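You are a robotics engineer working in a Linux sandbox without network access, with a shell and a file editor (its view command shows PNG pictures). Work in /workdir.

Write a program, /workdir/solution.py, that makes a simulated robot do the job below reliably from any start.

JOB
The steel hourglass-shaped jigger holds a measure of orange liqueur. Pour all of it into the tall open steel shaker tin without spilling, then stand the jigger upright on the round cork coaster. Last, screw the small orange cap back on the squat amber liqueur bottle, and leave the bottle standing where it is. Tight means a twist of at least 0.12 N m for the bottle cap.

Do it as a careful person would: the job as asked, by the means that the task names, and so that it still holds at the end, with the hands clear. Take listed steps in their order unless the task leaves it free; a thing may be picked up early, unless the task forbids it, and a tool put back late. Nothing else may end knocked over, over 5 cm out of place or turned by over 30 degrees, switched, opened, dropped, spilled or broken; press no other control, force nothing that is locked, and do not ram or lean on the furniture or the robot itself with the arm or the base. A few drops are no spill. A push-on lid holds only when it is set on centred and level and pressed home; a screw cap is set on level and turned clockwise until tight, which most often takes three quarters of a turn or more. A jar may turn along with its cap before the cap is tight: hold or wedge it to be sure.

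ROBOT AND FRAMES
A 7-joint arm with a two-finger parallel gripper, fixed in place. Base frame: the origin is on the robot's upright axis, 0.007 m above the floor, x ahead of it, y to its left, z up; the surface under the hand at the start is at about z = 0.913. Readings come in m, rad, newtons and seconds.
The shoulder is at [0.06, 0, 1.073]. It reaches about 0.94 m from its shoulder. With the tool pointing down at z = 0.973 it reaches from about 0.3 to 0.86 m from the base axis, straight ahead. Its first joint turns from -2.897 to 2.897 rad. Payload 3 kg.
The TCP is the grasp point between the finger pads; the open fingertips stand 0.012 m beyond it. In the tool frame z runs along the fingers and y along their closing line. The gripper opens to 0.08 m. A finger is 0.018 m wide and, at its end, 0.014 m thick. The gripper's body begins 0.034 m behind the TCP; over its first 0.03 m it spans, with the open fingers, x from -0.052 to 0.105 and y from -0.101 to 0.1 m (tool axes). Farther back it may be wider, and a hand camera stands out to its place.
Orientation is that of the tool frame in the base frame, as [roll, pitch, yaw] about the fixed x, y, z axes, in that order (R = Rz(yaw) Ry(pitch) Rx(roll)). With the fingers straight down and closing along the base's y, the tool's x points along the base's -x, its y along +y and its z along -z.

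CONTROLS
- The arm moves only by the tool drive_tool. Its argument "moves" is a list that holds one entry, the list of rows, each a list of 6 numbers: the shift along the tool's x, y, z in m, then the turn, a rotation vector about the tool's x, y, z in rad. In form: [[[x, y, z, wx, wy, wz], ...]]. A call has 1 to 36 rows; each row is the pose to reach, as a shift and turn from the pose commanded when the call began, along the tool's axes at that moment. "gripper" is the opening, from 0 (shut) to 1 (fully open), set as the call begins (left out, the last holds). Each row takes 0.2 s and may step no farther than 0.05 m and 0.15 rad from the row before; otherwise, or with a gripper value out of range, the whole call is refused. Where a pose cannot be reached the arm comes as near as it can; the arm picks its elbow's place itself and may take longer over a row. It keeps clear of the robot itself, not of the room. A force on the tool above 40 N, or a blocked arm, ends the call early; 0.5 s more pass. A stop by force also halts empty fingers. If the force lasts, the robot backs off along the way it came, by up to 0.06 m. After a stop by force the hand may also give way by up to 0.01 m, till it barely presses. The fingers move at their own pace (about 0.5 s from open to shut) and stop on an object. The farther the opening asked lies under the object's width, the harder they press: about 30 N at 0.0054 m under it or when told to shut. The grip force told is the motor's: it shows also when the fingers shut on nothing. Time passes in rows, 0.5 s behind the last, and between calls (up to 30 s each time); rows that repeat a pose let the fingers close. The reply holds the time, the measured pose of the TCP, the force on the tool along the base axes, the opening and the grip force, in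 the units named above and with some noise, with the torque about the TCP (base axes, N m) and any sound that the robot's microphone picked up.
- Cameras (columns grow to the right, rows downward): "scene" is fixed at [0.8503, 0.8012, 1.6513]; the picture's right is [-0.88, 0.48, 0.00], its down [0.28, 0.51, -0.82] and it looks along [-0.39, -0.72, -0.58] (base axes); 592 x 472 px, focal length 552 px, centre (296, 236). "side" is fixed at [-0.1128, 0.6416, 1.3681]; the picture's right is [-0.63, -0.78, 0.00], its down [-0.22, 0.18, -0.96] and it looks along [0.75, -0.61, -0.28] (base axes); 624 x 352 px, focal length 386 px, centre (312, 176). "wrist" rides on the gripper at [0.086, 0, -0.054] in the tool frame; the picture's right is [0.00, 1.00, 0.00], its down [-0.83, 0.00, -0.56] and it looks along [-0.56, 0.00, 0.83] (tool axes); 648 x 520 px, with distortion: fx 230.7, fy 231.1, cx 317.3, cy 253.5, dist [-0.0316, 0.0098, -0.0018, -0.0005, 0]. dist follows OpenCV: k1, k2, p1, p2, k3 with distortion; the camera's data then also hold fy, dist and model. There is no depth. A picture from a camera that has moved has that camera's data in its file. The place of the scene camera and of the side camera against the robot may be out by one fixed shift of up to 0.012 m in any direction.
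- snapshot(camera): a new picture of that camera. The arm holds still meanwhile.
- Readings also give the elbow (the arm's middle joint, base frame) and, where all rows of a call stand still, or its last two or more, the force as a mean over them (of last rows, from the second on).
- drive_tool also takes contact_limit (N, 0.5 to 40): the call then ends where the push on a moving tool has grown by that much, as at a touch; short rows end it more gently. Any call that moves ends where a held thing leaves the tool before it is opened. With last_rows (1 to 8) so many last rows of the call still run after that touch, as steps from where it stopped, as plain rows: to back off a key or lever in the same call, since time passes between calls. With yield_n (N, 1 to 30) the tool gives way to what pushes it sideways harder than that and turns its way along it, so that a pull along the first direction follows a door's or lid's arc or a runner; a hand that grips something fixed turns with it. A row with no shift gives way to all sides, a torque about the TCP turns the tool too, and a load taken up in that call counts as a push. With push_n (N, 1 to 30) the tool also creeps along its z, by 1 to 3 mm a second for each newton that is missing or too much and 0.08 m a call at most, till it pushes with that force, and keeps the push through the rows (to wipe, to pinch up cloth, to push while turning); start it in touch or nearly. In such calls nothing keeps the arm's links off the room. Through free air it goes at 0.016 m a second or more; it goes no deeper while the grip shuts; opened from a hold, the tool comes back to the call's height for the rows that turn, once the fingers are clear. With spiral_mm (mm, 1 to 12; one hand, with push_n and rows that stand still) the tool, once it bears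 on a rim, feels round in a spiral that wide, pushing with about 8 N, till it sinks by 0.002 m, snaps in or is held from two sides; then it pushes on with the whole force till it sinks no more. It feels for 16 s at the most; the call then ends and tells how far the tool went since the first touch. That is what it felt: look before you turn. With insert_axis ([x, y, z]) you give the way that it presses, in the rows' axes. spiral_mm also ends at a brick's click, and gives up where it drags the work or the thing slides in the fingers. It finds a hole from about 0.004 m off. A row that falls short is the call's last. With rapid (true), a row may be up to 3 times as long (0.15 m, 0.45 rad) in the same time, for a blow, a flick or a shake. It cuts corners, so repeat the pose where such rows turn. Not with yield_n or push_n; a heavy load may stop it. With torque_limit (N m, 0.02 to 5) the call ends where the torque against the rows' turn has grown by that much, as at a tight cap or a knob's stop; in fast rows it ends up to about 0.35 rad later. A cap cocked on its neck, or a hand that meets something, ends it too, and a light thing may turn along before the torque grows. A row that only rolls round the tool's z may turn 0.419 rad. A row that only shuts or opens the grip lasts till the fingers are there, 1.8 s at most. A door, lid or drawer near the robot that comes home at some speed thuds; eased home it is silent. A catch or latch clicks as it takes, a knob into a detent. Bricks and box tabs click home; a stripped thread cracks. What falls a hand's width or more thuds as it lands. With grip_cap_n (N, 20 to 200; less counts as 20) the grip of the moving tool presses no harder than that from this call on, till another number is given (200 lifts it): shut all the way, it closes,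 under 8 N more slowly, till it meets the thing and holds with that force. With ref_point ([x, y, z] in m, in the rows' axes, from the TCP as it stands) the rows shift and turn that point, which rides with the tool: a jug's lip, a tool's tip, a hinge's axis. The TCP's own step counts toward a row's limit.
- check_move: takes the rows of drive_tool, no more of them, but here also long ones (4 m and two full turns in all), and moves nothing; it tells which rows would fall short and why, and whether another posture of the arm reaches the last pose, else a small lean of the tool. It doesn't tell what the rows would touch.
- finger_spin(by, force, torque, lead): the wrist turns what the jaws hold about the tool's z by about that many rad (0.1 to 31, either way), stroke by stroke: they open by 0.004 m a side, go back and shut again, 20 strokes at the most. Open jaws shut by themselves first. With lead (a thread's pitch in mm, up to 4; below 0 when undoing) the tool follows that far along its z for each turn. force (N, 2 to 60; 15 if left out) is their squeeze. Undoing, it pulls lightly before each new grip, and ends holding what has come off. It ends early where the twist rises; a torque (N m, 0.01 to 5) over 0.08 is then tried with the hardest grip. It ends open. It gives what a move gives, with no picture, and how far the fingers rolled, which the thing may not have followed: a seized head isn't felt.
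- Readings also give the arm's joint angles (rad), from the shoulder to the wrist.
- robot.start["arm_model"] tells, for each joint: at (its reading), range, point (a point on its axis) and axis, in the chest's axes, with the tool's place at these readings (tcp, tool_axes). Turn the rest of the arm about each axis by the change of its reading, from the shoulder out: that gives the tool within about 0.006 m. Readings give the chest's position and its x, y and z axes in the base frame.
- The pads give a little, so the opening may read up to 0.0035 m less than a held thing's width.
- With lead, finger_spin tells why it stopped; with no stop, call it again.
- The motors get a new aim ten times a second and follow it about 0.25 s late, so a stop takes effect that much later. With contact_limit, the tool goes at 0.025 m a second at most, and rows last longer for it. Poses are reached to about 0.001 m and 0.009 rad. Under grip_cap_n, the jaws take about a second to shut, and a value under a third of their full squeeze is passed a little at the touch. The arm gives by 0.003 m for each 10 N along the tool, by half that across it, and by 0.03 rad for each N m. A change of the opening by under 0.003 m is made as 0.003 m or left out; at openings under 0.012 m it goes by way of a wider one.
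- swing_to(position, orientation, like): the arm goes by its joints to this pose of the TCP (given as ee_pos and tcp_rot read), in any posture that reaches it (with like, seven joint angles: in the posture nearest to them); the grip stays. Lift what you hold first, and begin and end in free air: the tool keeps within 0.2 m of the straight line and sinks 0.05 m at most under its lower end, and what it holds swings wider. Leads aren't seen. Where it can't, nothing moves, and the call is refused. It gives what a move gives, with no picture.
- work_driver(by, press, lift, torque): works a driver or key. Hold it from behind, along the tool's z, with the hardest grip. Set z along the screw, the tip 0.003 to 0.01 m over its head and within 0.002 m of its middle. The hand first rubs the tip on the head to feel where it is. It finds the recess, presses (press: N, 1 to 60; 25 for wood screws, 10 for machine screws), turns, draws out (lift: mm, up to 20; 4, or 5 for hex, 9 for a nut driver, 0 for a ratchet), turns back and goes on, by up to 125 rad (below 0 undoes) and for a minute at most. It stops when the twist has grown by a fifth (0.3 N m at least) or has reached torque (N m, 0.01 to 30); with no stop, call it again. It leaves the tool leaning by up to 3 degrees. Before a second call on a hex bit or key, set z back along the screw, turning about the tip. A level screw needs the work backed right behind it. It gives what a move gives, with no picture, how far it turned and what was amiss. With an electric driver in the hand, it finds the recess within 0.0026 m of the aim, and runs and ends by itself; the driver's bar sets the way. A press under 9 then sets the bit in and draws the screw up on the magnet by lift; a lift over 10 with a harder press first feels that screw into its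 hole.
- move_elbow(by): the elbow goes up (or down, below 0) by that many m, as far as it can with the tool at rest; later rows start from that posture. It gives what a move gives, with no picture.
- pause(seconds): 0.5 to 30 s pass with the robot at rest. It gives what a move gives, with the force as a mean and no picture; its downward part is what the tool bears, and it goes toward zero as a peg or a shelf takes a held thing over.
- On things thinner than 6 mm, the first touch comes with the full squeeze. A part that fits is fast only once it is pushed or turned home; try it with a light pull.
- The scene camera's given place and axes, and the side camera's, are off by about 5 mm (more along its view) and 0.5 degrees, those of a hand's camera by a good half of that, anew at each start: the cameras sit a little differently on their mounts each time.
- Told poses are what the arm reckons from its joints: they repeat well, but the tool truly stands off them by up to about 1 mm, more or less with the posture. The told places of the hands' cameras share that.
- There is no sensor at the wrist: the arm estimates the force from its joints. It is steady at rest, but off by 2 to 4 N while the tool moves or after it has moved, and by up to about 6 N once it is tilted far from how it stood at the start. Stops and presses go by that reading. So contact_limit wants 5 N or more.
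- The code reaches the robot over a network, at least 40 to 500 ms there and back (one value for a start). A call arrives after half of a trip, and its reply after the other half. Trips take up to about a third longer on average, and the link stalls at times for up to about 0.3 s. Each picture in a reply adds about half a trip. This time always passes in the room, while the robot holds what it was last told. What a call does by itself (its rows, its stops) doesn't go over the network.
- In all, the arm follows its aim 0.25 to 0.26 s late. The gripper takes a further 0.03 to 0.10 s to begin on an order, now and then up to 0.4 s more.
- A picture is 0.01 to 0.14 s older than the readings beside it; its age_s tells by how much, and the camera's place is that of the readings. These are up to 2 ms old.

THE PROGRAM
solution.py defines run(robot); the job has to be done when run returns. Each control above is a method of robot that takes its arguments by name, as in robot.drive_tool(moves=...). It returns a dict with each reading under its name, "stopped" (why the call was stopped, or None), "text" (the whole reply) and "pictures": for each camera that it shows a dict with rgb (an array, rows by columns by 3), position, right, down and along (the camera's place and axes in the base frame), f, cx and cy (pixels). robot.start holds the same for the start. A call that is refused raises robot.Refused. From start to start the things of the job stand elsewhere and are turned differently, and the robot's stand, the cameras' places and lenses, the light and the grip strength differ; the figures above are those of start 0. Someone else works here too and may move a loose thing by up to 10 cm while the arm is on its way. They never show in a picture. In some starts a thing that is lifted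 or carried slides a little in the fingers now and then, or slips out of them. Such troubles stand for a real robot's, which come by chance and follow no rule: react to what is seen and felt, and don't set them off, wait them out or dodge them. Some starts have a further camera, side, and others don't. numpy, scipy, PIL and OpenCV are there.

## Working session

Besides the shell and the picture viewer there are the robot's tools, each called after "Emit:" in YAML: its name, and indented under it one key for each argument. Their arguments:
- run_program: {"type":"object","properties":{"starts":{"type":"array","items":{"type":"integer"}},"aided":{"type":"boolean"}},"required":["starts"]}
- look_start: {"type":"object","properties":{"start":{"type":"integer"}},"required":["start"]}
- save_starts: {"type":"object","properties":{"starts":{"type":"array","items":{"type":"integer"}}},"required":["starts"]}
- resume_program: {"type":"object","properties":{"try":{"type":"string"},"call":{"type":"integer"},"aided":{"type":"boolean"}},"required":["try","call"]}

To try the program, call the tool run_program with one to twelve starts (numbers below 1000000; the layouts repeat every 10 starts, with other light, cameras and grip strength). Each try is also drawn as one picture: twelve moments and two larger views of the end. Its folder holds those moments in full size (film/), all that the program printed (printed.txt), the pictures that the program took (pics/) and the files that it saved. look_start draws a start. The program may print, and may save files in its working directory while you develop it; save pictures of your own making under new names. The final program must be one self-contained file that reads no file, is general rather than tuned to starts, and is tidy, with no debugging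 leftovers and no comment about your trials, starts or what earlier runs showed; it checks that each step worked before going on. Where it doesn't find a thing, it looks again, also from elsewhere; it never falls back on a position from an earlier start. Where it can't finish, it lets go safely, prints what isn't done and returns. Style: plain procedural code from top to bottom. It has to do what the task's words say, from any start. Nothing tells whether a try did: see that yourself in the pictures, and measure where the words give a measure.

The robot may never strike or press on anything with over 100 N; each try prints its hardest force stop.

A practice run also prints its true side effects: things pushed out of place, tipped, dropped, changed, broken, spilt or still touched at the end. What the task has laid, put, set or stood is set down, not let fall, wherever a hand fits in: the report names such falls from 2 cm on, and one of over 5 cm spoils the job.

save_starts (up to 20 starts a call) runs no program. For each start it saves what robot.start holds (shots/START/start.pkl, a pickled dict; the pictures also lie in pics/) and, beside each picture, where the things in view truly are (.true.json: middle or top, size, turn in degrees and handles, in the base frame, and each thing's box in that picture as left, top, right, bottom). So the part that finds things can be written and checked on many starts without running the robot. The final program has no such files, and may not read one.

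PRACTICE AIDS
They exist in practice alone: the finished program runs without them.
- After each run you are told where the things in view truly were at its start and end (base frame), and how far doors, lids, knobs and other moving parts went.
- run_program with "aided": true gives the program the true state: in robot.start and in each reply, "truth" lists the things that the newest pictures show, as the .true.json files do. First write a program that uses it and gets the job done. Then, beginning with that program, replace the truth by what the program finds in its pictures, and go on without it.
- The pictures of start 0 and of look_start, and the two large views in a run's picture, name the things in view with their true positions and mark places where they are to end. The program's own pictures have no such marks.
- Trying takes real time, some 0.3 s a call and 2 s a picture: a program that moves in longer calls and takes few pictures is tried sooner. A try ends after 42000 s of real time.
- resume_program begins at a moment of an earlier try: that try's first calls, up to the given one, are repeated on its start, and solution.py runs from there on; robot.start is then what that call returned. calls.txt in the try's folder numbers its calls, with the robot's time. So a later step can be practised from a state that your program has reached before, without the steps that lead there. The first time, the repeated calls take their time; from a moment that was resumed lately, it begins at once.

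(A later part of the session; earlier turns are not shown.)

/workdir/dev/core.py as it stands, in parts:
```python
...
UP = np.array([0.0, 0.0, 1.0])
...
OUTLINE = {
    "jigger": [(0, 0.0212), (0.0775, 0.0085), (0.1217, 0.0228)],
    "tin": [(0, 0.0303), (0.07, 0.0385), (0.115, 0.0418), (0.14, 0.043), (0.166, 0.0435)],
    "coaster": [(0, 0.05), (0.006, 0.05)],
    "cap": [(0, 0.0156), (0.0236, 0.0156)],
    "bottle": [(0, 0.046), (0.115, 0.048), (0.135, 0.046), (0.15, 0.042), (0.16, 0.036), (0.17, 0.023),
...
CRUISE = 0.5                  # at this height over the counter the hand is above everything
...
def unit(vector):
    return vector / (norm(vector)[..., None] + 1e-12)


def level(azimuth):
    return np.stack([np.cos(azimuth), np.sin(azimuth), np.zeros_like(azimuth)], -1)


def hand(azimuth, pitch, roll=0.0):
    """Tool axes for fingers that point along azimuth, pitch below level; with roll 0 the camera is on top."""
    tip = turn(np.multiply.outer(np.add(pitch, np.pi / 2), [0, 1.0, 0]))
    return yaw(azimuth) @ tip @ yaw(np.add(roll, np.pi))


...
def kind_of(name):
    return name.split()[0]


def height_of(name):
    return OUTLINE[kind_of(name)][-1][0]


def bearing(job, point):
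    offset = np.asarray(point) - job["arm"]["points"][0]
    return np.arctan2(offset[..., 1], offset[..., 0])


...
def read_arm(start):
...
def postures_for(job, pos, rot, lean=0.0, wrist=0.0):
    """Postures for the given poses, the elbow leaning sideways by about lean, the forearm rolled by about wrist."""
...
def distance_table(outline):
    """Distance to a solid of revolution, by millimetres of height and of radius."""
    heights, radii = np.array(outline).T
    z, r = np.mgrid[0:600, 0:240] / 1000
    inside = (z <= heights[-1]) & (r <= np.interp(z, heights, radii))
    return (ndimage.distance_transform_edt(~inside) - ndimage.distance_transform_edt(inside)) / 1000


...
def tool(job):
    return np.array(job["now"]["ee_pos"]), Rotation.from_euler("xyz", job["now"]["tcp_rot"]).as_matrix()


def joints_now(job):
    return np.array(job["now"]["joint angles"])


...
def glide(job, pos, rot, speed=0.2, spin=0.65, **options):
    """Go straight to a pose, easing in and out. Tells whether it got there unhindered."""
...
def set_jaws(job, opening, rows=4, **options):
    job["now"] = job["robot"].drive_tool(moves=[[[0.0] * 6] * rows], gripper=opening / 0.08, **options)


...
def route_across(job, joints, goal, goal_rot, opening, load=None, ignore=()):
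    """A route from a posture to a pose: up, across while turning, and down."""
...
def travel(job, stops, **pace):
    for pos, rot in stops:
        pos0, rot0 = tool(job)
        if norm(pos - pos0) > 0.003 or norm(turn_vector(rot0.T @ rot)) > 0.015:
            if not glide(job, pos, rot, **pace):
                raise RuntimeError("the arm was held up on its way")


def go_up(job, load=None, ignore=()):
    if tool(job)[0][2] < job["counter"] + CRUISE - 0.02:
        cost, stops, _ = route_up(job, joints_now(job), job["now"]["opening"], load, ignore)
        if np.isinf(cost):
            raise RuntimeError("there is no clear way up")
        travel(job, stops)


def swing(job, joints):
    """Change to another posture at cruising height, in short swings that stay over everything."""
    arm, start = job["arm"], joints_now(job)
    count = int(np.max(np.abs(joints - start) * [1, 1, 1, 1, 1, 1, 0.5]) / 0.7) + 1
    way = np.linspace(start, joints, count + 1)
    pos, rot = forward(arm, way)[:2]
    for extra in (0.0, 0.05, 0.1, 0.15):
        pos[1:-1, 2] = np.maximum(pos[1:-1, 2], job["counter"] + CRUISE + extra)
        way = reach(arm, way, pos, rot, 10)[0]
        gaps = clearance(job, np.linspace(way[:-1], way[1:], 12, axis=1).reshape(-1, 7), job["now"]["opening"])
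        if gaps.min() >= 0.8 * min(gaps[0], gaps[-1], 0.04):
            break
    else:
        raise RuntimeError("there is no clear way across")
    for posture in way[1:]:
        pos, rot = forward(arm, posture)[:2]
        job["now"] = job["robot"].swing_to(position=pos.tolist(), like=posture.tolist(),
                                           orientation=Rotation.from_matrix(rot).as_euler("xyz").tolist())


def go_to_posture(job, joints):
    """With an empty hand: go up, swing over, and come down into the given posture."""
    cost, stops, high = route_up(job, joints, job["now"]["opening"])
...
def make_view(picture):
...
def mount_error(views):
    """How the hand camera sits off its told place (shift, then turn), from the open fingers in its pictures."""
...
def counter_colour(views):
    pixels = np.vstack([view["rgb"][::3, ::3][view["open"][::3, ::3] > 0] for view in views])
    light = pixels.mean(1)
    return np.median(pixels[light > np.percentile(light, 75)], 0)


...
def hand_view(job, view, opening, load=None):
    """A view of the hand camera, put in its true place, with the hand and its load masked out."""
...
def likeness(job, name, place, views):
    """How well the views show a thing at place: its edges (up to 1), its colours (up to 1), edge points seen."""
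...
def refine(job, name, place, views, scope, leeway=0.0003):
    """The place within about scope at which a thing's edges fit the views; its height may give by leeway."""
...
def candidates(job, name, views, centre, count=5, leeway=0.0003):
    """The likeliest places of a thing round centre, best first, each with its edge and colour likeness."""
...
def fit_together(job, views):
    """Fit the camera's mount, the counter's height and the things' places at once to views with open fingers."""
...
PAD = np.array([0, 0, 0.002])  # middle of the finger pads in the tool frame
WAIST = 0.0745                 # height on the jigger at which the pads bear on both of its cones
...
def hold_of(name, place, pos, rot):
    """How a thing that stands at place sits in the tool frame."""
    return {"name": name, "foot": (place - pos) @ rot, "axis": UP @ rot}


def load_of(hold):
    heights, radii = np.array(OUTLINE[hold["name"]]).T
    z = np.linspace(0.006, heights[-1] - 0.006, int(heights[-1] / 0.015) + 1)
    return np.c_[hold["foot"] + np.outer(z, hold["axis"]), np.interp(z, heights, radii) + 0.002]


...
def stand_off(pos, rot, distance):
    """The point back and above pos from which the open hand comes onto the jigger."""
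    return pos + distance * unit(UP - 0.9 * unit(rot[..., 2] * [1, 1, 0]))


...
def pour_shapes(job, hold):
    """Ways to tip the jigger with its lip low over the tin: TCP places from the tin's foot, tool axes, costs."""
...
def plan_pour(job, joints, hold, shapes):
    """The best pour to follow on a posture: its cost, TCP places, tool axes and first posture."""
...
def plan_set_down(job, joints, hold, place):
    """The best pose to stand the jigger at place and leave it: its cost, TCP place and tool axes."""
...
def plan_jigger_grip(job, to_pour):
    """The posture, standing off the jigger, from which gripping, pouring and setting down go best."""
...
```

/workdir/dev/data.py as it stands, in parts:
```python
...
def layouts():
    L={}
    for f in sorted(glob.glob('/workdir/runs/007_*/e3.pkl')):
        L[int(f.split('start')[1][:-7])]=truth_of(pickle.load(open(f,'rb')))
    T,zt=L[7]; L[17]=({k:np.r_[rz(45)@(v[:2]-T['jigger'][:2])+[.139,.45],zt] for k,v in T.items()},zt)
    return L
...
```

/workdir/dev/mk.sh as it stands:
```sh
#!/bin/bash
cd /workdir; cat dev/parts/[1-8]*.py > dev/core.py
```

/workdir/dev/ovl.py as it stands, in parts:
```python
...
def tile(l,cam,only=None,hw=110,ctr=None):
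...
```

```bash
cd /workdir && cat dev/parts/50_find.py dev/parts/60_plan.py
```

```text
# ---------------------------------------------------------------- finding things

# Colours as least and greatest log(red / green), log(green / blue) and log(red), each against the counter's.
COLOURS = {
    "orange": [(0.28, 0.42, -0.9), (9, 9, 9)],
    "cork": [(0.08, 0.13, -0.8), (0.32, 0.55, 9)],
    "amber": [(0.11, 0.02, -9), (9, 9, -0.35)],
    "red": [(0.33, -9, -9), (9, 0.35, -0.2)],
    "olive": [(-9, 0.22, -9), (0.22, 9, -0.4)],
    "dark": [(-9, -9, -9), (0.08, 0.1, -0.95)],
    "steel": [(-9, -9, -1.3), (-0.03, -0.02, 9)],
}
# What each thing shows: heights of its ring edges, and patches of colour as (colour, height, radius).
RINGS = {"jigger": [0.1217, 0], "tin": [0.166], "coaster": [0.006], "cap": [0.0236, 0], "bottle": [0.218, 0],
         "mezcal": [0.35, 0], "strainer": [0.097, 0], "martini": [0.165, 0.003], "pint": [0.15]}
PATCHES = {"jigger": [("steel", 0.12, 0.012)], "tin": [("dark", 0.166, 0.03)], "coaster": [("cork", 0.006, 0.035)],
           "cap": [("orange", 0.014, 0.007)], "bottle": [("amber", 0.135, 0.03), ("amber", 0.19, 0.006)],
           "mezcal": [("red", 0.32, 0.007), ("olive", 0.235, 0.018)], "strainer": [("steel", 0.05, 0.032)],
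           "martini": [], "pint": []}


def counter_colour(views):
    pixels = np.vstack([view["rgb"][::3, ::3][view["open"][::3, ::3] > 0] for view in views])
    light = pixels.mean(1)
    return np.median(pixels[light > np.percentile(light, 75)], 0)


def colour_match(job, rgb, colour):
    red, green, blue = np.moveaxis(np.log(rgb / job["colour"] + 0.04), -1, 0)
    tint = np.stack([red - green, green - blue, red], -1)
    least, greatest = COLOURS[colour]
    return np.clip(np.minimum(tint - least, greatest - tint).min(-1) / 0.05 + 0.5, 0, 1)


def hand_view(job, view, opening, load=None):
    """A view of the hand camera, put in its true place, with the hand and its load masked out."""
    own = remount(view, MOUNT, MOUNT_AXES, job["mount"])
    mask = np.ones(view["open"].shape, np.uint8)
    pad = np.stack(choices([-0.009, 0.009], [0, 0.0145], [-0.007, 0.0115]), 1)
    shank = np.vstack([pad[::2] + [0, 0.001, 0], np.stack(choices([-0.011, 0.011], [0.008, 0.026], [-0.021, -0.036]), 1)])
    blocks = [(block + [0, opening / 2, 0]) * [1, side, 1] for block in (pad, shank) for side in (-1, 1)]
    for block in blocks + ([] if load is None else [load]):
        cv2.fillConvexPoly(mask, cv2.convexHull(project(own, block).round().astype(np.int32)), 0)
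    mask[int(project(own, FINGER_EDGES[-1, 1] * [[1, 1, 1], [1, -1, 1]])[:, 1].min()) - 2:] = 0
    mask = cv2.erode(mask, np.ones((7, 7), np.uint8), borderValue=0)
    return dict(remount(view, *view["told"], job["mount"]), open=mask.astype(np.float32))


def hidden(job, kind, points, eye):
    """Which points, given like the eye from the foot of a thing, lie behind that thing."""
    steps = np.geomspace(0.004, 0.45, 45)[:, None]
    ray = points[:, None] + np.minimum(steps, norm(eye - points)[:, None, None]) * unit(eye - points)[:, None]
    heights, radii = np.array(OUTLINE[kind]).T
    return (norm(ray[..., :2]) < np.interp(ray[..., 2], heights, radii, 0, 0) - 0.0007).any(1)


def contour(job, kind, eye):
    """Points and directions of the edges that a thing shows to the eye, all given from its foot."""
    heights, radii = np.array(OUTLINE[kind]).T
    z = np.tile(np.linspace(0.002, max(RINGS[kind]) - 0.002, int(6 * heights[-1] / radii.max()) + 1), 2)
    r = np.interp(z, heights, radii)
    slope = (np.interp(z + 1e-4, heights, radii) - r) / 1e-4
    cosine = (r + slope * (eye[2] - z)) / (norm(eye[:2]) + 1e-9)
    outward = level(np.arctan2(eye[1], eye[0]) + np.repeat([-1, 1], len(z) // 2) * np.arccos(np.clip(cosine, -1, 1)))
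    flank = r[:, None] * outward + np.outer(z, UP)
    shown = np.abs(cosine) < 0.98
    points, tangents = [flank[shown]], [unit(np.cross(outward - np.outer(slope, UP), flank - eye))[shown]]
    outward = level(np.linspace(0, 2 * np.pi, 60, endpoint=False))
    for height in RINGS[kind]:
        points.append(np.interp(height, heights, radii) * outward + height * UP)
        tangents.append(np.cross(UP, outward))
    points, tangents = np.vstack(points), np.vstack(tangents)
    shown = ~hidden(job, kind, points, eye)
    return points[shown], tangents[shown]


def in_sight(job, name, points, eye):
    """Which base-frame points no other known thing hides from the eye."""
    shown = np.ones(len(points), bool)
    for other, place in job["things"].items():
        if other != name:
            shown &= ~hidden(job, kind_of(other), points - place, eye - place)
    return shown


def contours(job, name, place, views):
    """For each view, the edges of a thing at place that nothing else hides: (view, points, directions)."""
    parts = []
    for view in views:
        points, tangents = contour(job, kind_of(name), view["pos"] - place)
        shown = in_sight(job, name, points + place, view["pos"])
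        parts.append((view, points[shown] + place, tangents[shown]))
    return parts


def likeness(job, name, place, views):
    """How well the views show a thing at place: its edges (up to 1), its colours (up to 1), edge points seen."""
    agree, seen = np.sum([edge_support(*part, np.zeros((1, 3))) for part in contours(job, name, place, views)], 0)[:, 0]
    match, count = 0.0, 0.0
    for colour, height, radius in PATCHES[kind_of(name)]:
        points = place + height * UP + radius * np.sqrt(np.linspace(0.1, 1, 24))[:, None] * level(2.4 * np.arange(24))
        for view in views:
            pixels = project(view, points)
            weight = sample(view["open"], pixels) * in_sight(job, name, points, view["pos"])
            match, count = match + weight @ colour_match(job, sample(view["rgb"], pixels), colour), count + weight.sum()
    return agree / (seen + 5), (match + 0.5) / (count + 1), seen


def refine(job, name, place, views, scope, leeway=0.0003):
    """The place within about scope at which a thing's edges fit the views; its height may give by leeway."""
    shifts = np.stack(choices(np.linspace(-scope, scope, 21), np.linspace(-scope, scope, 21), [0.0]), 1)
    agree, seen = np.sum([edge_support(*part, shifts) for part in contours(job, name, place, views)], 0)
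    place = place + shifts[np.argmax(agree / (seen + 20) - norm(shifts))]
    parts = contours(job, name, place, views)
    return place + fit_edges(lambda shift: [(view, points + shift, tangents) for view, points, tangents in parts],
                             np.zeros(3), np.array([0.003, 0.003, leeway]))


def evidence(job, kind, views, grid):
    """For each place of a level grid, how much its top ring and its colours speak for a thing standing there."""
    step = norm(grid[0, 1] - grid[0, 0])
    heights, radii = np.array(OUTLINE[kind]).T
    rows, columns = np.mgrid[-22:23, -22:23] * step
    away, direction = np.hypot(rows, columns), doubled(unit(np.dstack([columns, rows])))
    total = 0
    for colour, height, radius in [(None, RINGS[kind][0], np.interp(RINGS[kind][0], heights, radii))] + PATCHES[kind]:
        kernel = 1.0 * (away <= radius) if colour else np.exp(-0.5 * ((away - radius) / 0.002) ** 2)
        kernel /= kernel.sum()
        votes, seen = 0, 0
        for view in views:
            pixels = project(view, grid + height * UP)
            flat, mask = sample(view["rgb"], pixels), sample(view["open"], pixels)
            vote = colour_match(job, flat, colour)[..., None] if colour else edge_field(edge_tensor(flat, 0.6))
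            votes, seen = votes + vote * mask[..., None], seen + mask
        kernels = [kernel] if colour else [kernel * direction[..., 0], kernel * direction[..., 1]]
        votes = sum(cv2.filter2D(votes[..., i], -1, k) for i, k in enumerate(kernels))
        total = total + (0.4 if colour == "steel" else 1) * votes / (cv2.filter2D(seen, -1, kernel) + 1.5)
    return total


def candidates(job, name, views, centre, count=5, leeway=0.0003):
    """The likeliest places of a thing round centre, best first, each with its edge and colour likeness."""
    rows, columns = np.mgrid[-0.75:0.75:0.0035, -0.75:0.75:0.0035]
    grid = np.dstack([columns + centre[0], rows + centre[1], np.full(rows.shape, job["counter"])])
    votes = evidence(job, kind_of(name), views, grid)
    for other, place in job["things"].items():
        if other not in (name, "coaster"):
            votes[norm(grid - place) < OUTLINE[kind_of(other)][0][1] + OUTLINE[kind_of(name)][0][1] - 0.005] = 0
    found = []
    for _ in range(count):
        place = grid[np.unravel_index(np.argmax(votes), votes.shape)]
        votes[norm(grid - place) < OUTLINE[kind_of(name)][0][1]] = 0
        place = refine(job, name, place, views, 0.012, leeway)
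        found.append((place,) + likeness(job, name, place, views)[:2])
    return sorted(found, key=lambda entry: -entry[1] * min(1, 0.3 + 1.4 * entry[2]))


def fit_together(job, views):
    """Fit the camera's mount, the counter's height and the things' places at once to views with open fingers."""
    names = [name for name in ("coaster", "tin", "bottle", "mezcal", "jigger") if name in job["things"]]
    parts = [contours(job, name, job["things"][name], views) for name in names]
    fingers, whole = finger_edges(), [dict(view, open=np.ones_like(view["open"])) for view in views]
    merged = [(view, np.vstack([part[i][1] for part in parts]), np.vstack([part[i][2] for part in parts]),
               np.repeat(np.arange(len(names)), [len(part[i][1]) for part in parts])) for i, view in enumerate(views)]

    def shifts(values):
        return np.c_[values[7:].reshape(-1, 2), values[6] - np.array([job["things"][name][2] for name in names])]

    def model(values):
        return ([(remount(view, MOUNT, MOUNT_AXES, values[:6]), *fingers) for view in whole]
                + [(remount(view, *view["told"], values[:6]), points + shifts(values)[owner], tangents)
                   for view, points, tangents, owner in merged])

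    guess = np.r_[job["mount"], job["counter"], np.zeros(2 * len(names))]
    values = fit_edges(model, guess, np.r_[np.repeat([0.003, 0.001], 3), np.full(len(guess) - 6, 0.01)])
    job["mount"], job["counter"] = values[:6], values[6]
    for name, shift in zip(names, shifts(values)):
        job["things"][name] = job["things"][name] + shift


# ---------------------------------------------------------------- planning the jigger's way

PAD = np.array([0, 0, 0.002])  # middle of the finger pads in the tool frame
WAIST = 0.0745                 # height on the jigger at which the pads bear on both of its cones
TILTS = np.radians([0, 0, 7, 15, 25, 35, 45, 55, 65, 75, 85, 95, 105, 115])


def hold_of(name, place, pos, rot):
    """How a thing that stands at place sits in the tool frame."""
    return {"name": name, "foot": (place - pos) @ rot, "axis": UP @ rot}


def load_of(hold):
    heights, radii = np.array(OUTLINE[hold["name"]]).T
    z = np.linspace(0.006, heights[-1] - 0.006, int(heights[-1] / 0.015) + 1)
    return np.c_[hold["foot"] + np.outer(z, hold["axis"]), np.interp(z, heights, radii) + 0.002]


def uprighted(hold, rot):
    """The tool axes nearest to rot with which the held thing stands upright."""
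    lean = np.cross(rot @ hold["axis"], UP)
    return turn(unit(lean) * np.arctan2(norm(lean), UP @ rot @ hold["axis"])) @ rot


def stand_off(pos, rot, distance):
    """The point back and above pos from which the open hand comes onto the jigger."""
    return pos + distance * unit(UP - 0.9 * unit(rot[..., 2] * [1, 1, 0]))


def path_cost(job, joints, pos, rot, opening, load=None, ignore=(), wanted=0.03):
    """Strain along each of the paths, and the postures at their ends."""
    postures, slack = follow(job["arm"], joints, pos, rot)
    gap = np.zeros(len(pos))
    gap[slack > 0] = clearance(job, postures[slack > 0], opening, load, ignore).min(1)
    return strain(slack, gap, wanted), postures[:, -1]


def postures_after(job, joints, pos, rot):
    """Roughly the postures in which the arm would arrive at the poses, and the cost of the way."""
    pos0, rot0 = forward(job["arm"], joints)[:2]
    way, axes = between(pos0, rot0, pos, rot, 20)
    postures, slack = follow(job["arm"], joints, way + np.outer(0.08 * np.sin(np.arange(1, 21) * np.pi / 20), UP), axes)
    return postures[:, -1], strain(slack, FAR) + 0.15 * norm(turn_vector(rot0.T @ rot))


def pour_shapes(job, hold):
    """Ways to tip the jigger with its lip low over the tin: TCP places from the tin's foot, tool axes, costs."""
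    toward, drift, spin = choices(np.radians(np.arange(-120, 121, 30)), [-0.5, 0, 0.5], [-0.5, 0, 0.5])
    upright = uprighted(hold, hand(0.0, 0.3))
    tipping = turn(level(toward + np.pi / 2)[:, None] * TILTS[:, None])
    rot = yaw(np.outer(drift, TILTS)) @ tipping @ yaw(np.outer(spin, TILTS)) @ upright
    flow = level(toward[:, None] + np.outer(drift, TILTS))
    top, radius = OUTLINE["jigger"][-1]
    lip = rot @ (hold["foot"] + top * hold["axis"]) + radius * (np.cos(TILTS)[:, None] * flow - np.outer(np.sin(TILTS), UP))
    short = np.r_[0.065, 0.034, 0.022, np.full(len(TILTS) - 3, 0.012)]  # how far the lip stays short of the tin's axis
    pos = height_of("tin") * UP - short[:, None] * flow - lip
    heights = np.arange(0.02, 0.17, 0.005)
    centres, radii = hand_balls(pos + job["things"]["tin"], rot, 0.02, load_of(hold))
    clear = np.stack([gap_to(job, "tin", centres + height * UP, radii) > 0.011 for height in heights], -1)
    drop = heights[np.argmax(clear, -1)]
    steps = np.abs(np.subtract.outer(np.arange(len(TILTS)), np.arange(len(TILTS))))
    drop = np.max(drop[:, None, :] - 0.02 * np.maximum(steps - 0.5, 0), -1)
    cost = 25 * drop[:, 4:11].mean(1) + 0.2 * (np.abs(drift) + np.abs(spin))
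    return pos + drop[..., None] * UP, rot, cost


def plan_pour(job, joints, hold, shapes):
    """The best pour to follow on a posture: its cost, TCP places, tool axes and first posture."""
    pos, rot, cost = shapes
    round_tin = yaw(bearing(job, job["things"]["tin"]) + np.linspace(-2, 2, 21))
    first, way_cost = postures_after(job, joints, job["things"]["tin"] + round_tin @ [-0.08, 0, 0.27], round_tin @ rot[0, 0])
    side, shape = choices(np.flatnonzero(np.isfinite(way_cost)), np.arange(len(cost)))
    if not len(side):
        return np.inf, None, None, None
    pos, rot = job["things"]["tin"] + apply(round_tin[side, None], pos[shape]), round_tin[side, None] @ rot[shape]
    first = reach(job["arm"], first[side], pos[:, 0], rot[:, 0], 4)[0]
    cost = way_cost[side] + cost[shape] + path_cost(job, first, pos, rot, 0.02, load_of(hold), ("jigger", "tin"))[0]
    for best in np.argsort(cost)[:20]:
        postures = follow(job["arm"], first[best], pos[best:best + 1], rot[best:best + 1])[0]
        if clearance(job, postures, 0.02, load_of(hold), ("jigger",)).min() > 0.009:
            return cost[best], pos[best], rot[best], first[best]
    return np.inf, None, None, None


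def plan_set_down(job, joints, hold, place):
    """The best pose to stand the jigger at place and leave it: its cost, TCP place and tool axes."""
    rot = yaw(bearing(job, place) + np.linspace(-2.4, 2.4, 33)) @ uprighted(hold, hand(0.0, 0.3))
    pos = place - rot @ hold["foot"]
    above, way_cost = postures_after(job, joints, pos + 0.1 * UP, rot)
    down_cost, down = path_cost(job, above, *between(pos + 0.05 * UP, rot, pos, rot, 3), 0.08, None, ("jigger", "coaster"))
    away_cost = path_cost(job, down, *between(pos, rot, stand_off(pos, rot, 0.08), rot, 4), 0.08, None, ("jigger",))[0]
    cost = way_cost + np.maximum(down_cost, away_cost)
    best = np.argmin(cost)
    return cost[best], pos[best], rot[best]


def distinct_best(cost, postures, count):
    """Indices of the cheapest postures that differ clearly from each other."""
    picked = []
    for i in np.argsort(cost):
        if np.isinf(cost[i]) or len(picked) == count:
            break
        if all(np.abs(postures[i] - postures[k])[3:].max() > 0.35 for k in picked):
            picked.append(i)
    return picked


def plan_jigger_grip(job, to_pour):
    """The posture, standing off the jigger, from which gripping, pouring and setting down go best."""
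    jigger, coaster = job["things"]["jigger"], job["things"]["coaster"] + height_of("coaster") * UP
    azimuth, lean, wrist = choices(np.linspace(-2.2, 2.2, 23), [-1, 0, 1], [-2.3, -1.3, 0, 1.3, 2.3])
    plans = []
    for pitch in (0.52, 0.35, 0.18):
        rot = hand(bearing(job, jigger) + azimuth, pitch)
        pos = jigger + WAIST * UP - rot @ PAD
        gripping, slack = postures_for(job, pos, rot, lean, wrist)
        cost, ready = path_cost(job, gripping, *between(pos - 0.001 * UP, rot, stand_off(pos, rot, 0.08), rot, 5),
                                0.08, None, ("jigger",))
        cost = np.maximum(cost, strain(slack, clearance(job, gripping, 0.08, None, ("jigger",))))
        cost += 2 * np.maximum(0, job["counter"] + 0.4 - forward(job["arm"], gripping)[2][:, 3, 2])
        hold = hold_of("jigger", jigger, pos[0], rot[0])
        shapes = pour_shapes(job, hold) if to_pour else None
        for i in distinct_best(cost, gripping, 8):
            pour_cost, after = plan_pour(job, gripping[i], hold, shapes)[::3] if to_pour else (0, gripping[i])
            if np.isfinite(pour_cost):
                plans.append((cost[i] + pour_cost + plan_set_down(job, after, hold, coaster)[0], ready[i], pitch, cost[i], pour_cost))
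    job["dbg"] = sorted(plans, key=lambda plan: plan[0])
    for cost, ready, *_ in sorted(plans, key=lambda plan: plan[0]):
        if np.isfinite(cost + route_up(job, ready, 0.08)[0]):
            return ready
    raise RuntimeError("there is no clear way to take the jigger")
```

```bash
cd /workdir && cat dev/data.py dev/e3.py dev/t_find.py dev/t_z.py dev/t_plan.py dev/m.py
```

```text
import sys; sys.path.insert(0,'/workdir/dev')
import pickle, glob, json, time, numpy as np
np.set_printoptions(precision=3,suppress=True,linewidth=170)
NAMES={'jigger':'jigger','shaker tin':'tin','coaster':'coaster','orange liqueur bottle':'bottle','mezcal bottle':'mezcal','bottle pourer':'mezcal','bottle cap':'cap','shaker strainer top':'strainer','shaker cap':'strainer','pint glass':'pint'}
def rz(d): a=np.radians(d); return np.array([[np.cos(a),-np.sin(a)],[np.sin(a),np.cos(a)]])
REL={'cap':rz(133)@[.642-.836,.32-.049],'strainer':rz(133)@[.551-.836,.424-.049],'martini':rz(133)@[.345-.836,.453-.049],'martini 2':rz(135)@[.46-.865,.54-.039],'pint':rz(178)@[.634-.442,.119-.314]}
def truth_of(log):
    T={}; zt=None
    for l in log:
        for t in l.get('truth',[]):
            if t['name']=='shaker tin': zt=t['foot_top_z'][0]
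            if t['name'] in NAMES and NAMES[t['name']] not in T:
                T[NAMES[t['name']]]=np.array(t.get('centre',t.get('top'))[:2])
                if NAMES[t['name']]=='mezcal': my=t['yaw']
    if 'mezcal' in T:
        for k,v in REL.items(): T.setdefault(k,T['mezcal']+rz(my)@v)
    return {k:np.r_[v,zt] for k,v in T.items()},zt
def layouts():
    L={}
    for f in sorted(glob.glob('/workdir/runs/007_*/e3.pkl')):
        L[int(f.split('start')[1][:-7])]=truth_of(pickle.load(open(f,'rb')))
    T,zt=L[7]; L[17]=({k:np.r_[rz(45)@(v[:2]-T['jigger'][:2])+[.139,.45],zt] for k,v in T.items()},zt)
    return L
def offline_job(T,zt):
    import core
    s=pickle.load(open('/workdir/shots/3/start.pkl','rb'))
    return dict(now=s,arm=core.read_arm(s),things=dict(T),counter=zt,tables={k:core.distance_table(v) for k,v in core.OUTLINE.items()})

import pickle
def run(robot):
    s=robot.start
    job=dict(robot=robot,now=s,arm=read_arm(s),things={},counter=0.925,tables={})
    log=[s]
    def snap(tag):
        r=robot.snapshot(camera='wrist'); d=dict(job['now']); d['pictures']=r['pictures']; d['truth']=r['truth']; d['tag']=tag; log.append(d)
    p,R=tool(job); glide(job,np.r_[p[:2],job['counter']+CRUISE],R)
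    b=[bearing(job,t.get('centre',t.get('top'))) for t in s['truth'] if t['name'] in('jigger','coaster','shaker tin','orange liqueur bottle')]; c=(min(b)+max(b))/2
    for az,r,pitch,roll in[(-0.5,.46,1.5,np.pi),(0,.46,1.5,np.pi),(0.5,.46,1.5,np.pi),(0.35,.6,.9,0),(0,.6,.9,0),(-0.35,.6,.9,0)]:
        az+=c; pos=job['arm']['points'][0]+r*level(az); pos[2]=job['counter']+CRUISE
        q,sl=postures_for(job,pos,hand(az,pitch,roll)); swing(job,q); snap('survey')
    pickle.dump(log,open('e3.pkl','wb'))
from data import *
from core import *
import multiprocessing as mp
cv2.setNumThreads(1)
def one(f):
    log=pickle.load(open(f,'rb')); T,zt=truth_of(log); vs=[make_view(l['pictures']['wrist']) for l in log[1:]]
    job=dict(mount=mount_error(vs),things={},counter=0.92); vs=[hand_view(job,v,0.08) for v in vs]; job['colour']=counter_colour(vs)
    c=np.mean([v['pos'] for v in vs[3:]],0); out={}; t=time.time()
    for n in('coaster','tin','bottle','mezcal','cap','strainer','martini','martini 2','jigger','pint'):
        C=candidates(job,n,vs,c,leeway=0.02 if n=='coaster' else 0.0003); p=C[0][0]
        if n=='coaster': p=refine(job,n,p,vs,0.003,0.02); job['counter']=p[2]
        job['things'][n]=p; o=[x for x in C if norm(x[0]-p)>0.02]+[(0,0,0)]; o=o[0]
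        out[n]=f"{f[14:-7]:3} err {((p-T[n])*1e3).round(1)!s:22} {C[0][1]:.2f} {C[0][2]:.2f} | {o[1]:.2f} {o[2]:.2f}"
    return out,time.time()-t
R=mp.Pool(2).map(one,sorted(glob.glob('runs/007_*/e3.pkl')))
K=list(R[0][0])
for i in range(0,10,3):
    print(K[i:i+3])
    for r,t in R: print('  '.join(r[n] for n in K[i:i+3]))
print(t)
from data import *
from core import *
import core, calib
import multiprocessing as mp
cv2.setNumThreads(1)
def one(f):
    log=pickle.load(open(f,'rb')); T,zt=truth_of(log); v0=[make_view(l['pictures']['wrist']) for l in log[1:]]
    job=dict(mount=mount_error(v0),things={k:v-0.003*UP for k,v in T.items()},counter=zt-0.003); vs=[hand_view(job,v,0.08) for v in v0]
    t=time.time(); fit_together(job,vs)
    return f[14:-7].ljust(3)+f" {time.time()-t:.1f}s {(job['mount']*1e3).round(1)} z {(job['counter']-zt)*1e3:.1f} "+' '.join(str(((job['things'][n]-T[n])[:2]*1e3).round(1)) for n in('coaster','tin','bottle','mezcal','jigger'))
print('\n'.join(mp.Pool(2).map(one,sorted(glob.glob('runs/007_*/e3.pkl')))))
from data import *
from core import *
import multiprocessing as mp
def one(a):
    k,(T,zt)=a; job=offline_job(T,zt); t=time.time()
    try: q=plan_jigger_grip(job,True)
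    except RuntimeError as e: return f'{k} {e} {len(job["dbg"])}'
    p,R=forward(job['arm'],q)[:2]; g=T['jigger']+WAIST*UP-R@PAD; qg=reach(job['arm'],q,g,R,8)[0]; hold=hold_of('jigger',T['jigger'],g,R)
    ql=reach(job['arm'],qg,g+.04*UP,R,8)[0]
    c,P,Rs,f=plan_pour(job,ql,hold,pour_shapes(job,hold)); r1=route_across(job,ql,P[0],Rs[0],.02,load_of(hold),('jigger',))
    lip=(P+Rs@(hold['foot']+.1217*hold['axis']))[:,2]-.0228*np.sin(TILTS)-zt-.166
    c2,p2,R2=plan_set_down(job,r1[2],hold,T['coaster']+.006*UP); r2=route_across(job,r1[2],p2+.04*UP,R2,.02,load_of(hold),('jigger',))
    return f"{k:2} {time.time()-t:.0f}s n={len(job['dbg'])} best {[tuple(round(float(x),1) for x in (d[0],)+d[2:]) for d in job['dbg'][:2]]} q {qg.round(1)} routes {r1[0]:.1f} {r2[0]:.1f}\n     lip {(lip*1e3).round().astype(int)}"
print('\n'.join(mp.Pool(2).map(one,layouts().items())))
import sys, cv2, numpy as np
# usage: m.py out cols scale files...
out,cols,sc=sys.argv[1],int(sys.argv[2]),float(sys.argv[3])
ims=[]
for f in sys.argv[4:]:
    r=cv2.imread(f); im=np.zeros((520,648,3),np.uint8); im[:r.shape[0],:r.shape[1]]=r[:520,:648]
    im=cv2.resize(im,None,fx=sc,fy=sc,interpolation=cv2.INTER_AREA); cv2.putText(im,f.split('/')[-1][:-4],(5,im.shape[0]-8),0,0.5,(0,255,255),1); ims.append(im)
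while len(ims)%cols: ims.append(ims[0]*0)
cv2.imwrite(out,np.vstack([np.hstack(ims[i:i+cols]) for i in range(0,len(ims),cols)]))
```

View /workdir/start0/pics/000_scene.png

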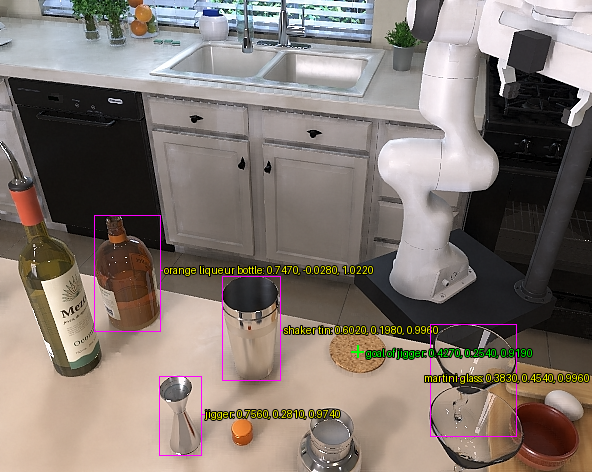

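```bash
cd /workdir && ls runs/006_start38/pics runs/007_start0/pics && python dev/m.py dev/z.png 3 0.7 $(ls runs/006_start38/pics/*wrist.png | tail -9) && python - <<'E'
import pickle,numpy as np,sys
sys.path.insert(0,'dev')
from data import *
for k,(T,zt) in layouts().items():
    s=pickle.load(open(f'shots/{k}/start.pkl','rb'))
    e=np.array(s['ee_pos']); 
    def pol(p): d=p[:2]-[.06,0]; return f"{np.degrees(np.arctan2(d[1],d[0])):4.0f}/{np.hypot(*d):.2f}"
    print(k,f'z {zt:.3f} hand',pol(e),f'{e[2]-zt:.2f}',' '.join(f"{n[:4]} {pol(T[n])}" for n in ('jigger','tin','coaster','bottle','cap','mezcal')))
E
```

```text
runs/006_start38/pics:
000_scene.json
000_scene.png
000_side.json
000_side.png
000_wrist.json
000_wrist.png
004_wrist.json
004_wrist.png
006_wrist.json
006_wrist.png
008_wrist.json
008_wrist.png
011_wrist.json
011_wrist.png
014_wrist.json
014_wrist.png
016_wrist.json
016_wrist.png
019_wrist.json
019_wrist.png
021_wrist.json
021_wrist.png
026_wrist.json
026_wrist.png
035_wrist.json
035_wrist.png
043_wrist.json
043_wrist.png
052_wrist.json
052_wrist.png
060_wrist.json
060_wrist.png
068_wrist.json
068_wrist.png
076_wrist.json
076_wrist.png
084_wrist.json
084_wrist.png
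091_wrist.json
091_wrist.png
099_wrist.json
099_wrist.png
106_wrist.json
106_wrist.png
113_wrist.json
113_wrist.png
121_wrist.json
121_wrist.png
128_wrist.json
128_wrist.png
132_wrist.json
132_wrist.png
135_wrist.json
135_wrist.png
137_wrist.json
137_wrist.png
139_wrist.json
139_wrist.png

runs/007_start0/pics:
000_scene.json
000_scene.png
000_side.json
000_side.png
000_wrist.json
000_wrist.png
005_wrist.json
005_wrist.png
007_wrist.json
007_wrist.png
010_wrist.json
010_wrist.png
015_wrist.json
015_wrist.png
018_wrist.json
018_wrist.png
020_wrist.json
020_wrist.png
0 z 0.913 hand   59/0.45 0.49 jigg   22/0.75 tin   20/0.58 coas   35/0.45 bott   -2/0.69 cap   27/0.70 mezc    3/0.81
1 z 0.915 hand   62/0.46 0.42 jigg   59/0.58 tin   33/0.75 coas   68/0.70 bott   36/0.38 cap   51/0.77 mezc   32/0.51
11 z 0.921 hand   35/0.45 0.44 jigg   66/0.60 tin   39/0.73 coas   74/0.73 bott   47/0.37 cap   56/0.78 mezc   39/0.49
19 z 0.929 hand   -9/0.33 0.41 jigg   19/0.45 tin   18/0.72 coas   38/0.52 bott   -1/0.66 cap   29/0.66 mezc    4/0.78
2 z 0.914 hand  -24/0.38 0.48 jigg   12/0.61 tin   25/0.69 coas   41/0.55 bott   14/0.75 cap   31/0.76 mezc    7/0.84
4 z 0.921 hand   48/0.44 0.48 jigg   25/0.61 tin   24/0.91 coas   41/0.59 bott   -2/0.79 cap   32/0.75 mezc    9/0.84
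5 z 0.929 hand   61/0.37 0.40 jigg    9/0.63 tin   29/0.81 coas   39/0.51 bott   17/0.81 cap   29/0.71 mezc    5/0.82
53 z 0.929 hand   -1/0.48 0.42 jigg    7/0.58 tin   20/0.85 coas   28/0.46 bott   -5/0.68 cap   25/0.68 mezc    1/0.81
6 z 0.924 hand   16/0.43 0.46 jigg   27/0.55 tin   34/0.86 coas   39/0.56 bott    3/0.71 cap   31/0.75 mezc    9/0.87
7 z 0.926 hand   92/0.48 0.46 jigg   57/0.56 tin   21/0.67 coas   60/0.70 bott   43/0.43 cap   43/0.71 mezc   19/0.49
8 z 0.916 hand   -6/0.41 0.45 jigg   40/0.62 tin   17/0.76 coas   43/0.50 bott    4/0.67 cap   33/0.72 mezc    9/0.83
17 z 0.926 hand  101/0.49 0.37 jigg   80/0.46 tin   48/0.70 coas   88/0.58 bott   58/0.40 cap   71/0.66 mezc   40/0.54
```

View /workdir/dev/z.png

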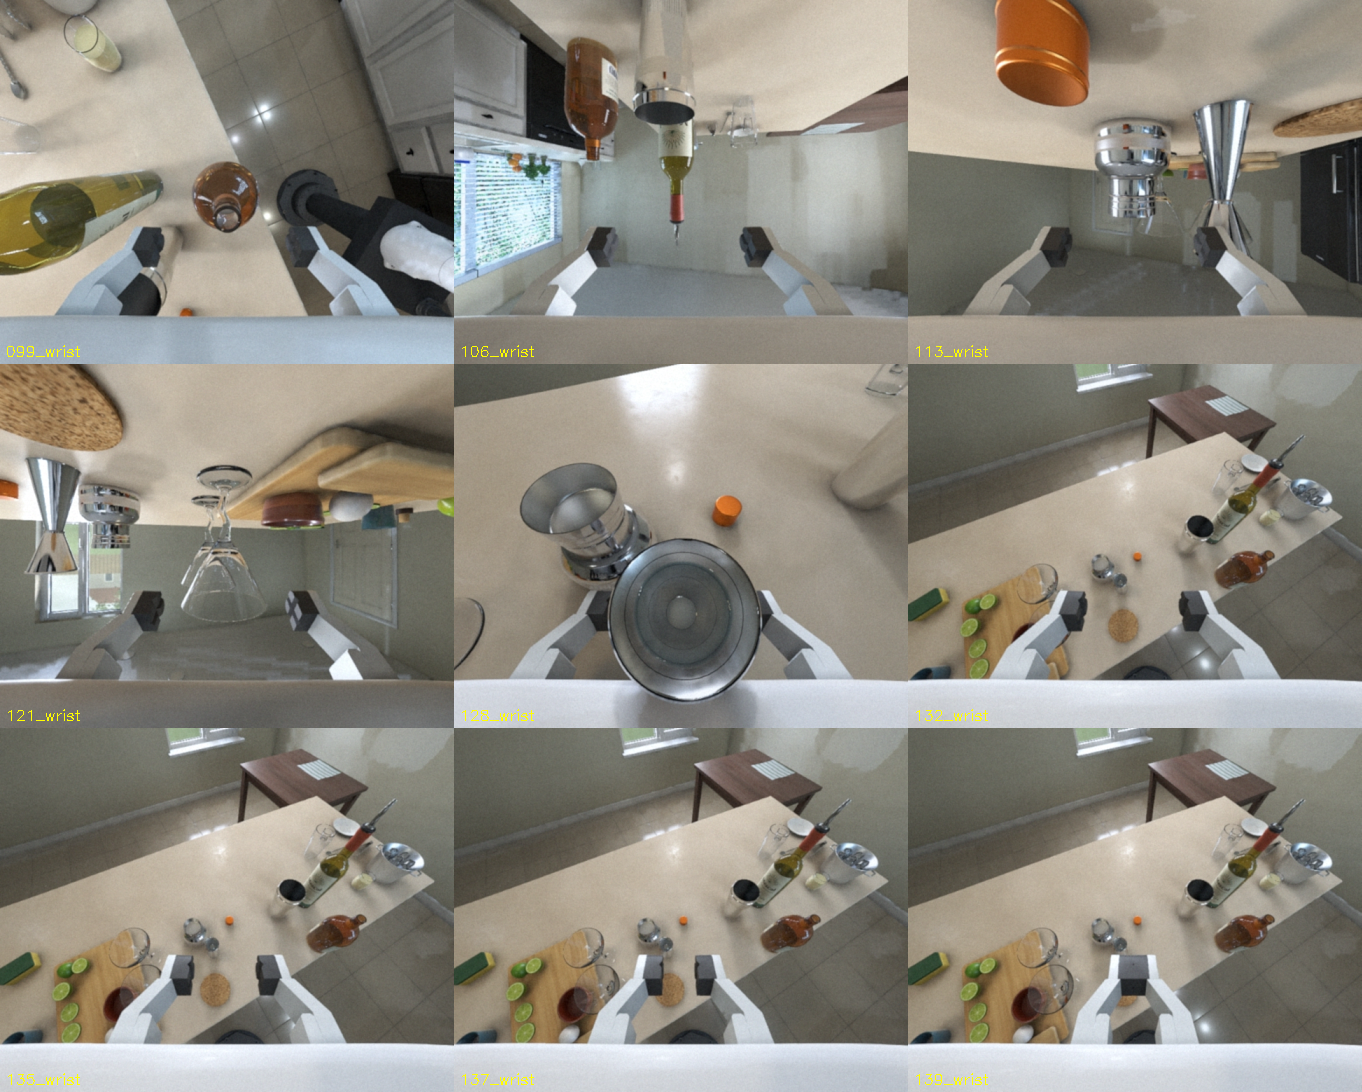

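```bash
cd /workdir && python - <<'E'
import re
p='dev/parts/60_plan.py'; s=open(p).read()
s=s.replace("""ready[i], pitch, cost[i], pour_cost))
    job["dbg"] = sorted(plans, key=lambda plan: plan[0])
    for cost, ready, *_ in""","""ready[i]))
    for cost, ready in""")
open(p,'w').write(s)
p='dev/parts/30_move.py'; s=open(p).read()
s=s.replace("""        job["now"] = job["robot"].swing_to(position=pos.tolist(), like=posture.tolist(),
                                           orientation=Rotation.from_matrix(rot).as_euler("xyz").tolist())
""","""        try:
            job["now"] = job["robot"].swing_to(position=pos.tolist(), like=posture.tolist(),
                                               orientation=Rotation.from_matrix(rot).as_euler("xyz").tolist())
        except job["robot"].Refused:
            travel(job, [(pos, rot)])
""")
open(p,'w').write(s)
E
cat > dev/parts/70_look.py <<'E'


# ---------------------------------------------------------------- looking

NEEDED = ("coaster", "tin", "bottle", "cap", "jigger")


def snapshot(job):
    return make_view(job["robot"].snapshot(camera="wrist")["pictures"]["wrist"])


def rings_of(hold, heights):
    """Points and directions of rings round a held thing at the given heights, in the tool frame."""
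    across = unit(np.cross(hold["axis"], [0, 1.0, 0]))
    angle = np.linspace(0, 2 * np.pi, 90, endpoint=False)[:, None]
    outward = np.cos(angle) * across + np.sin(angle) * np.cross(hold["axis"], across)
    radii = np.interp(heights, *np.array(OUTLINE[hold["name"]]).T)
    points = [hold["foot"] + height * hold["axis"] + radius * outward for height, radius in zip(heights, radii)]
    return np.vstack(points), np.tile(np.cross(hold["axis"], outward), (len(heights), 1))


def look(job):
    hold = job["hold"]
    load = rings_of(hold, [0, height_of(hold["name"])])[0] if hold else None
    return hand_view(job, snapshot(job), job["now"]["opening"], load)


def overview(job, azimuth, steep):
    """A picture from cruising height: from over the things if steep, else from the robot's side of them."""
    radius, pitch, roll = (0.6, 0.9, 0.0) if steep else (0.46, 1.5, np.pi)
    pos = job["arm"]["points"][0] + radius * level(azimuth)
    pos[2] = job["counter"] + CRUISE
    swing(job, postures_for(job, pos, hand(azimuth, pitch, roll))[0])
    return snapshot(job)


def is_like(name, edges, colours):
    return edges > LEAST_LIKENESS[kind_of(name)][0] and colours > LEAST_LIKENESS[kind_of(name)][1]


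def find(job, names, views, centre, leeway=0.0003):
    """Enter each of the named things that the views show round centre."""
    for name in names:
        job["things"].pop(name, None)
        found = candidates(job, name, views, centre, leeway=leeway)
        note(job, "find", name, found[:3])
        for place, edges, colours in found:
            if is_like(name, edges, colours):
                job["things"][name] = place
                break


def find_all(job, pictures, centre):
    """Set the camera's mount, the counter and all things from pictures with open, empty fingers."""
    job["mount"], job["things"] = mount_error(pictures), {}
    views = [hand_view(job, picture, 0.08) for picture in pictures]
    job["colour"] = counter_colour(views)
    find(job, ["coaster"], views, centre, leeway=0.02)
    if job["things"]:
        job["things"]["coaster"] = refine(job, "coaster", job["things"]["coaster"], views, 0.003, 0.02)
        job["counter"] = job["things"]["coaster"][2]
        find(job, ["tin", "bottle", "mezcal"], views, centre, leeway=0.005)
        fit_together(job, views)
        views = [hand_view(job, picture, 0.08) for picture in pictures]
        order = ("tin", "bottle", "mezcal", "cap", "strainer", "martini", "martini 2", "jigger", "pint")
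        find(job, [name for name in order if name not in job["things"]], views, centre)


def survey(job):
    """Look over the whole counter, and again from other places as long as a needed thing is missing."""
    pos, rot = tool(job)
    travel(job, [(np.r_[pos[:2], job["counter"] + CRUISE], rot)])
    sweep = [-0.1, 0.4, 0.9, 1.4][::1 if bearing(job, pos) < 0.65 else -1]
    pictures = [overview(job, azimuth, False) for azimuth in sweep]
    for steep, azimuths in ((True, 0.65 + 0.72 * (np.array(sweep[::-1]) - 0.65)), (True, [-0.3, 0.3, 0.65, 1.0, 1.6]),
                            (False, [1.8, 1.15, 0.65, 0.15, -0.5])):
        pictures += [overview(job, azimuth, steep) for azimuth in azimuths]
        find_all(job, pictures, 0.5 * level(0.65))
        missing = [name for name in NEEDED if name not in job["things"]]
        if not missing:
            return
    raise RuntimeError("not found: " + ", ".join(missing))
E
python - <<'E'
p='/workdir/dev/parts/50_find.py'; s=open(p).read()
s=s.replace("""           "martini": [], "pint": []}
""","""           "martini": [], "pint": []}
# How well a thing's edges and its colours must match for it to count as seen.
LEAST_LIKENESS = {"jigger": (0.24, 0.5), "tin": (0.35, 0.4), "coaster": (0.4, 0.55), "cap": (0.3, 0.6),
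                  "bottle": (0.25, 0.35), "mezcal": (0.3, 0.3), "strainer": (0.28, 0), "martini": (0.25, 0),
                  "pint": (0.35, 0)}
""")
open(p,'w').write(s)
E
cat > dev/wrap.py <<'E'


# ================================================================ development logging
import pickle, time, traceback
np.set_printoptions(precision=4, suppress=True, linewidth=200)
LOG, NOTES, TRUE = [], [], {}
TRUE_NAMES={'jigger':'jigger','shaker tin':'tin','coaster':'coaster','orange liqueur bottle':'bottle','mezcal bottle':'mezcal','bottle cap':'cap','shaker strainer top':'strainer'}
def note(job, *a):
    NOTES.append((len(LOG), a))
    with open('notes.txt','a') as f: print(len(LOG)-1, f"t={job['now']['time_s']:.0f}", *a, file=f)
class Logged:
    def __init__(s, robot): s.robot=robot; s.start=robot.start; s.Refused=robot.Refused; LOG.append(('start',{},robot.start,None)); s.job=None
    def __getattr__(s, name):
        def call(**k):
            try: r=getattr(s.robot,name)(**k)
            except s.Refused as e:
                LOG.append((name,k,{'refused':str(e)},None)); note(s.job,'REFUSED',name,str(e)[:150]); raise
            st=None
            if name=='snapshot' and s.job: st=pickle.loads(pickle.dumps({a:b for a,b in s.job.items() if a not in('robot','tables')}))
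            for t in r.get('truth',[]) if name=='snapshot' else []:
                if t['name'] in TRUE_NAMES: TRUE[TRUE_NAMES[t['name']]]=t
            LOG.append((name,k,r,st))
            if r.get('stopped'): note(s.job,'STOPPED',r['stopped'])
            return r
        return call
def new_job(robot):
    return {"robot": robot, "now": robot.start, "arm": read_arm(robot.start) if 'arm_model' in robot.start else None, "things": {}, "counter": 0.92, "hold": None,
           "tables": {kind: distance_table(outline) for kind, outline in OUTLINE.items()}}
def run(robot):
    robot=Logged(robot); job=robot.job=new_job(robot)
    try: main(job)
    except Exception: print(traceback.format_exc()[-600:])
    pickle.dump((LOG,NOTES),open('log.pkl','wb'))
E
cat > dev/e4.py <<'E'

def main(job):
    survey(job); note(job,'things',job['things'],job['counter'])
    ready=plan_jigger_grip(job,True); go_to_posture(job,ready)
    v=look(job); p=refine(job,'jigger',job['things']['jigger'],[v],0.012); note(job,'jig',p,likeness(job,'jigger',p,[v]),TRUE.get('jigger'))
    R=tool(job)[1]; g=p+WAIST*UP-R@PAD
    glide(job,g,R,speed=0.08)
    v=look(job); p=refine(job,'jigger',p,[v],0.004,0.003); note(job,'jig',p,likeness(job,'jigger',p,[v]))
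    g=p+WAIST*UP-R@PAD; glide(job,g,R,speed=0.08,gripper=0.04/0.08); note(job,'at',tool(job)[0]-g)
    set_jaws(job,0,6,grip_cap_n=60); note(job,job['now']['text'])
    job['hold']=hold=hold_of('jigger',p,*tool(job)); del job['things']['jigger']; look(job)
    glide(job,g+0.04*UP,R,speed=0.05); look(job); note(job,job['now']['text'])
    c,P,Rs,f=plan_pour(job,joints_now(job),hold,pour_shapes(job,hold))
    c2,stops,_=route_across(job,joints_now(job),P[0],Rs[0],.02,load_of(hold)); note(job,'pour',c,c2)
    travel(job,stops,speed=0.12,spin=0.45)
    v=look(job); t=refine(job,'tin',job['things']['tin'],[v],0.012); note(job,'tin',t,t-job['things']['tin'],likeness(job,'tin',t,[v]),TRUE.get('tin'))
    for i in range(1,len(P)):
        glide(job,P[i],Rs[i],speed=0.06,spin=0.25); look(job)
    job['now']=job['robot'].pause(seconds=2); look(job)
    for i in range(len(P)-2,-1,-1): glide(job,P[i],Rs[i])
    look(job)
    place=job['things']['coaster']+0.006*UP
    c,p2,R2=plan_set_down(job,joints_now(job),hold,place); c2,stops,_=route_across(job,joints_now(job),p2+0.04*UP,R2,.02,load_of(hold)); note(job,'set',c,c2)
    travel(job,stops); look(job)
    glide(job,p2+0.004*UP,R2,speed=0.06); note(job,job['now']['text']); glide(job,p2-0.004*UP,R2,speed=0.006,contact_limit=5); note(job,tool(job)[0]-p2,job['now']['text']); look(job)
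    set_jaws(job,0.03); set_jaws(job,0.08); look(job)
    glide(job,stand_off(p2,R2,0.08),R2,speed=0.08); look(job); job['things']['jigger']=place; go_up(job); look(job)
E
dev/mk.sh; cat dev/core.py dev/wrap.py dev/e4.py > solution.py
```

```text
(no output)
```

Emit:
run_program:
  starts: [38]
  aided: true

```text
start 38: the program ran to its end; ended at 162 s after 93 calls; force stops 0; side effects: spilled 3 ml or g; something was spilt; picture: runs/008_start38/film.png
truly, at the start (base frame, m): jigger middle [0.536, 0.398, 0.972], turned -47.0 degrees; shaker tin middle [0.785, 0.224, 0.994], turned 128.0 degrees; coaster top [0.427, 0.343, 0.917], turned -145.0 degrees; orange liqueur bottle middle [0.727, 0.048, 1.02], turned -41.0 degrees; bottle pourer middle [0.881, 0.133, 1.284], turned -129.0 degrees
truly, at the end (base frame, m): jigger middle [0.419, 0.323, 0.978], turned -36.0 degrees; shaker tin middle [0.785, 0.224, 0.994], turned 128.0 degrees; coaster top [0.427, 0.343, 0.917], turned -145.0 degrees; orange liqueur bottle middle [0.727, 0.048, 1.02], turned -41.0 degrees; coaster middle [0.427, 0.343, 0.914], turned -145.0 degrees; martini glass middle [0.363, 0.501, 0.994], turned 121.0 degrees; shaker cap middle [0.57, 0.486, 0.997], turned 141.0 degrees; shaker strainer top middle [0.57, 0.486, 0.948], turned 141.0 degrees; bottle cap middle [0.669, 0.389, 0.923], turned 141.0 degrees; martini glass middle [0.432, 0.593, 0.994], turned -59.0 degrees; terracotta dish middle [0.281, 0.584, 0.947], turned 141.0 degrees; egg middle [0.208, 0.557, 0.947], turned -17.0 degrees; garnish board middle [0.165, 0.525, 0.934], turned 143.0 degrees; cutting board middle [0.26, 0.665, 0.919], turned 142.0 degrees
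Traceback (most recent call last):
  File "solution.py", line 908, in run
    try: main(job)
         ~~~~^^^^^
  File "solution.py", line 937, in main
    glide(job,stand_off(p2,R2,0.08),R2,speed=0.08); look(job); job['things']['jigger']=place; go_up(job); look(job)
                                                                                              ~~~~~^^^^^
  File "solution.py", line 319, in go_up
    raise RuntimeError("there is no clear way up")
RuntimeError: there is no clear way up
```

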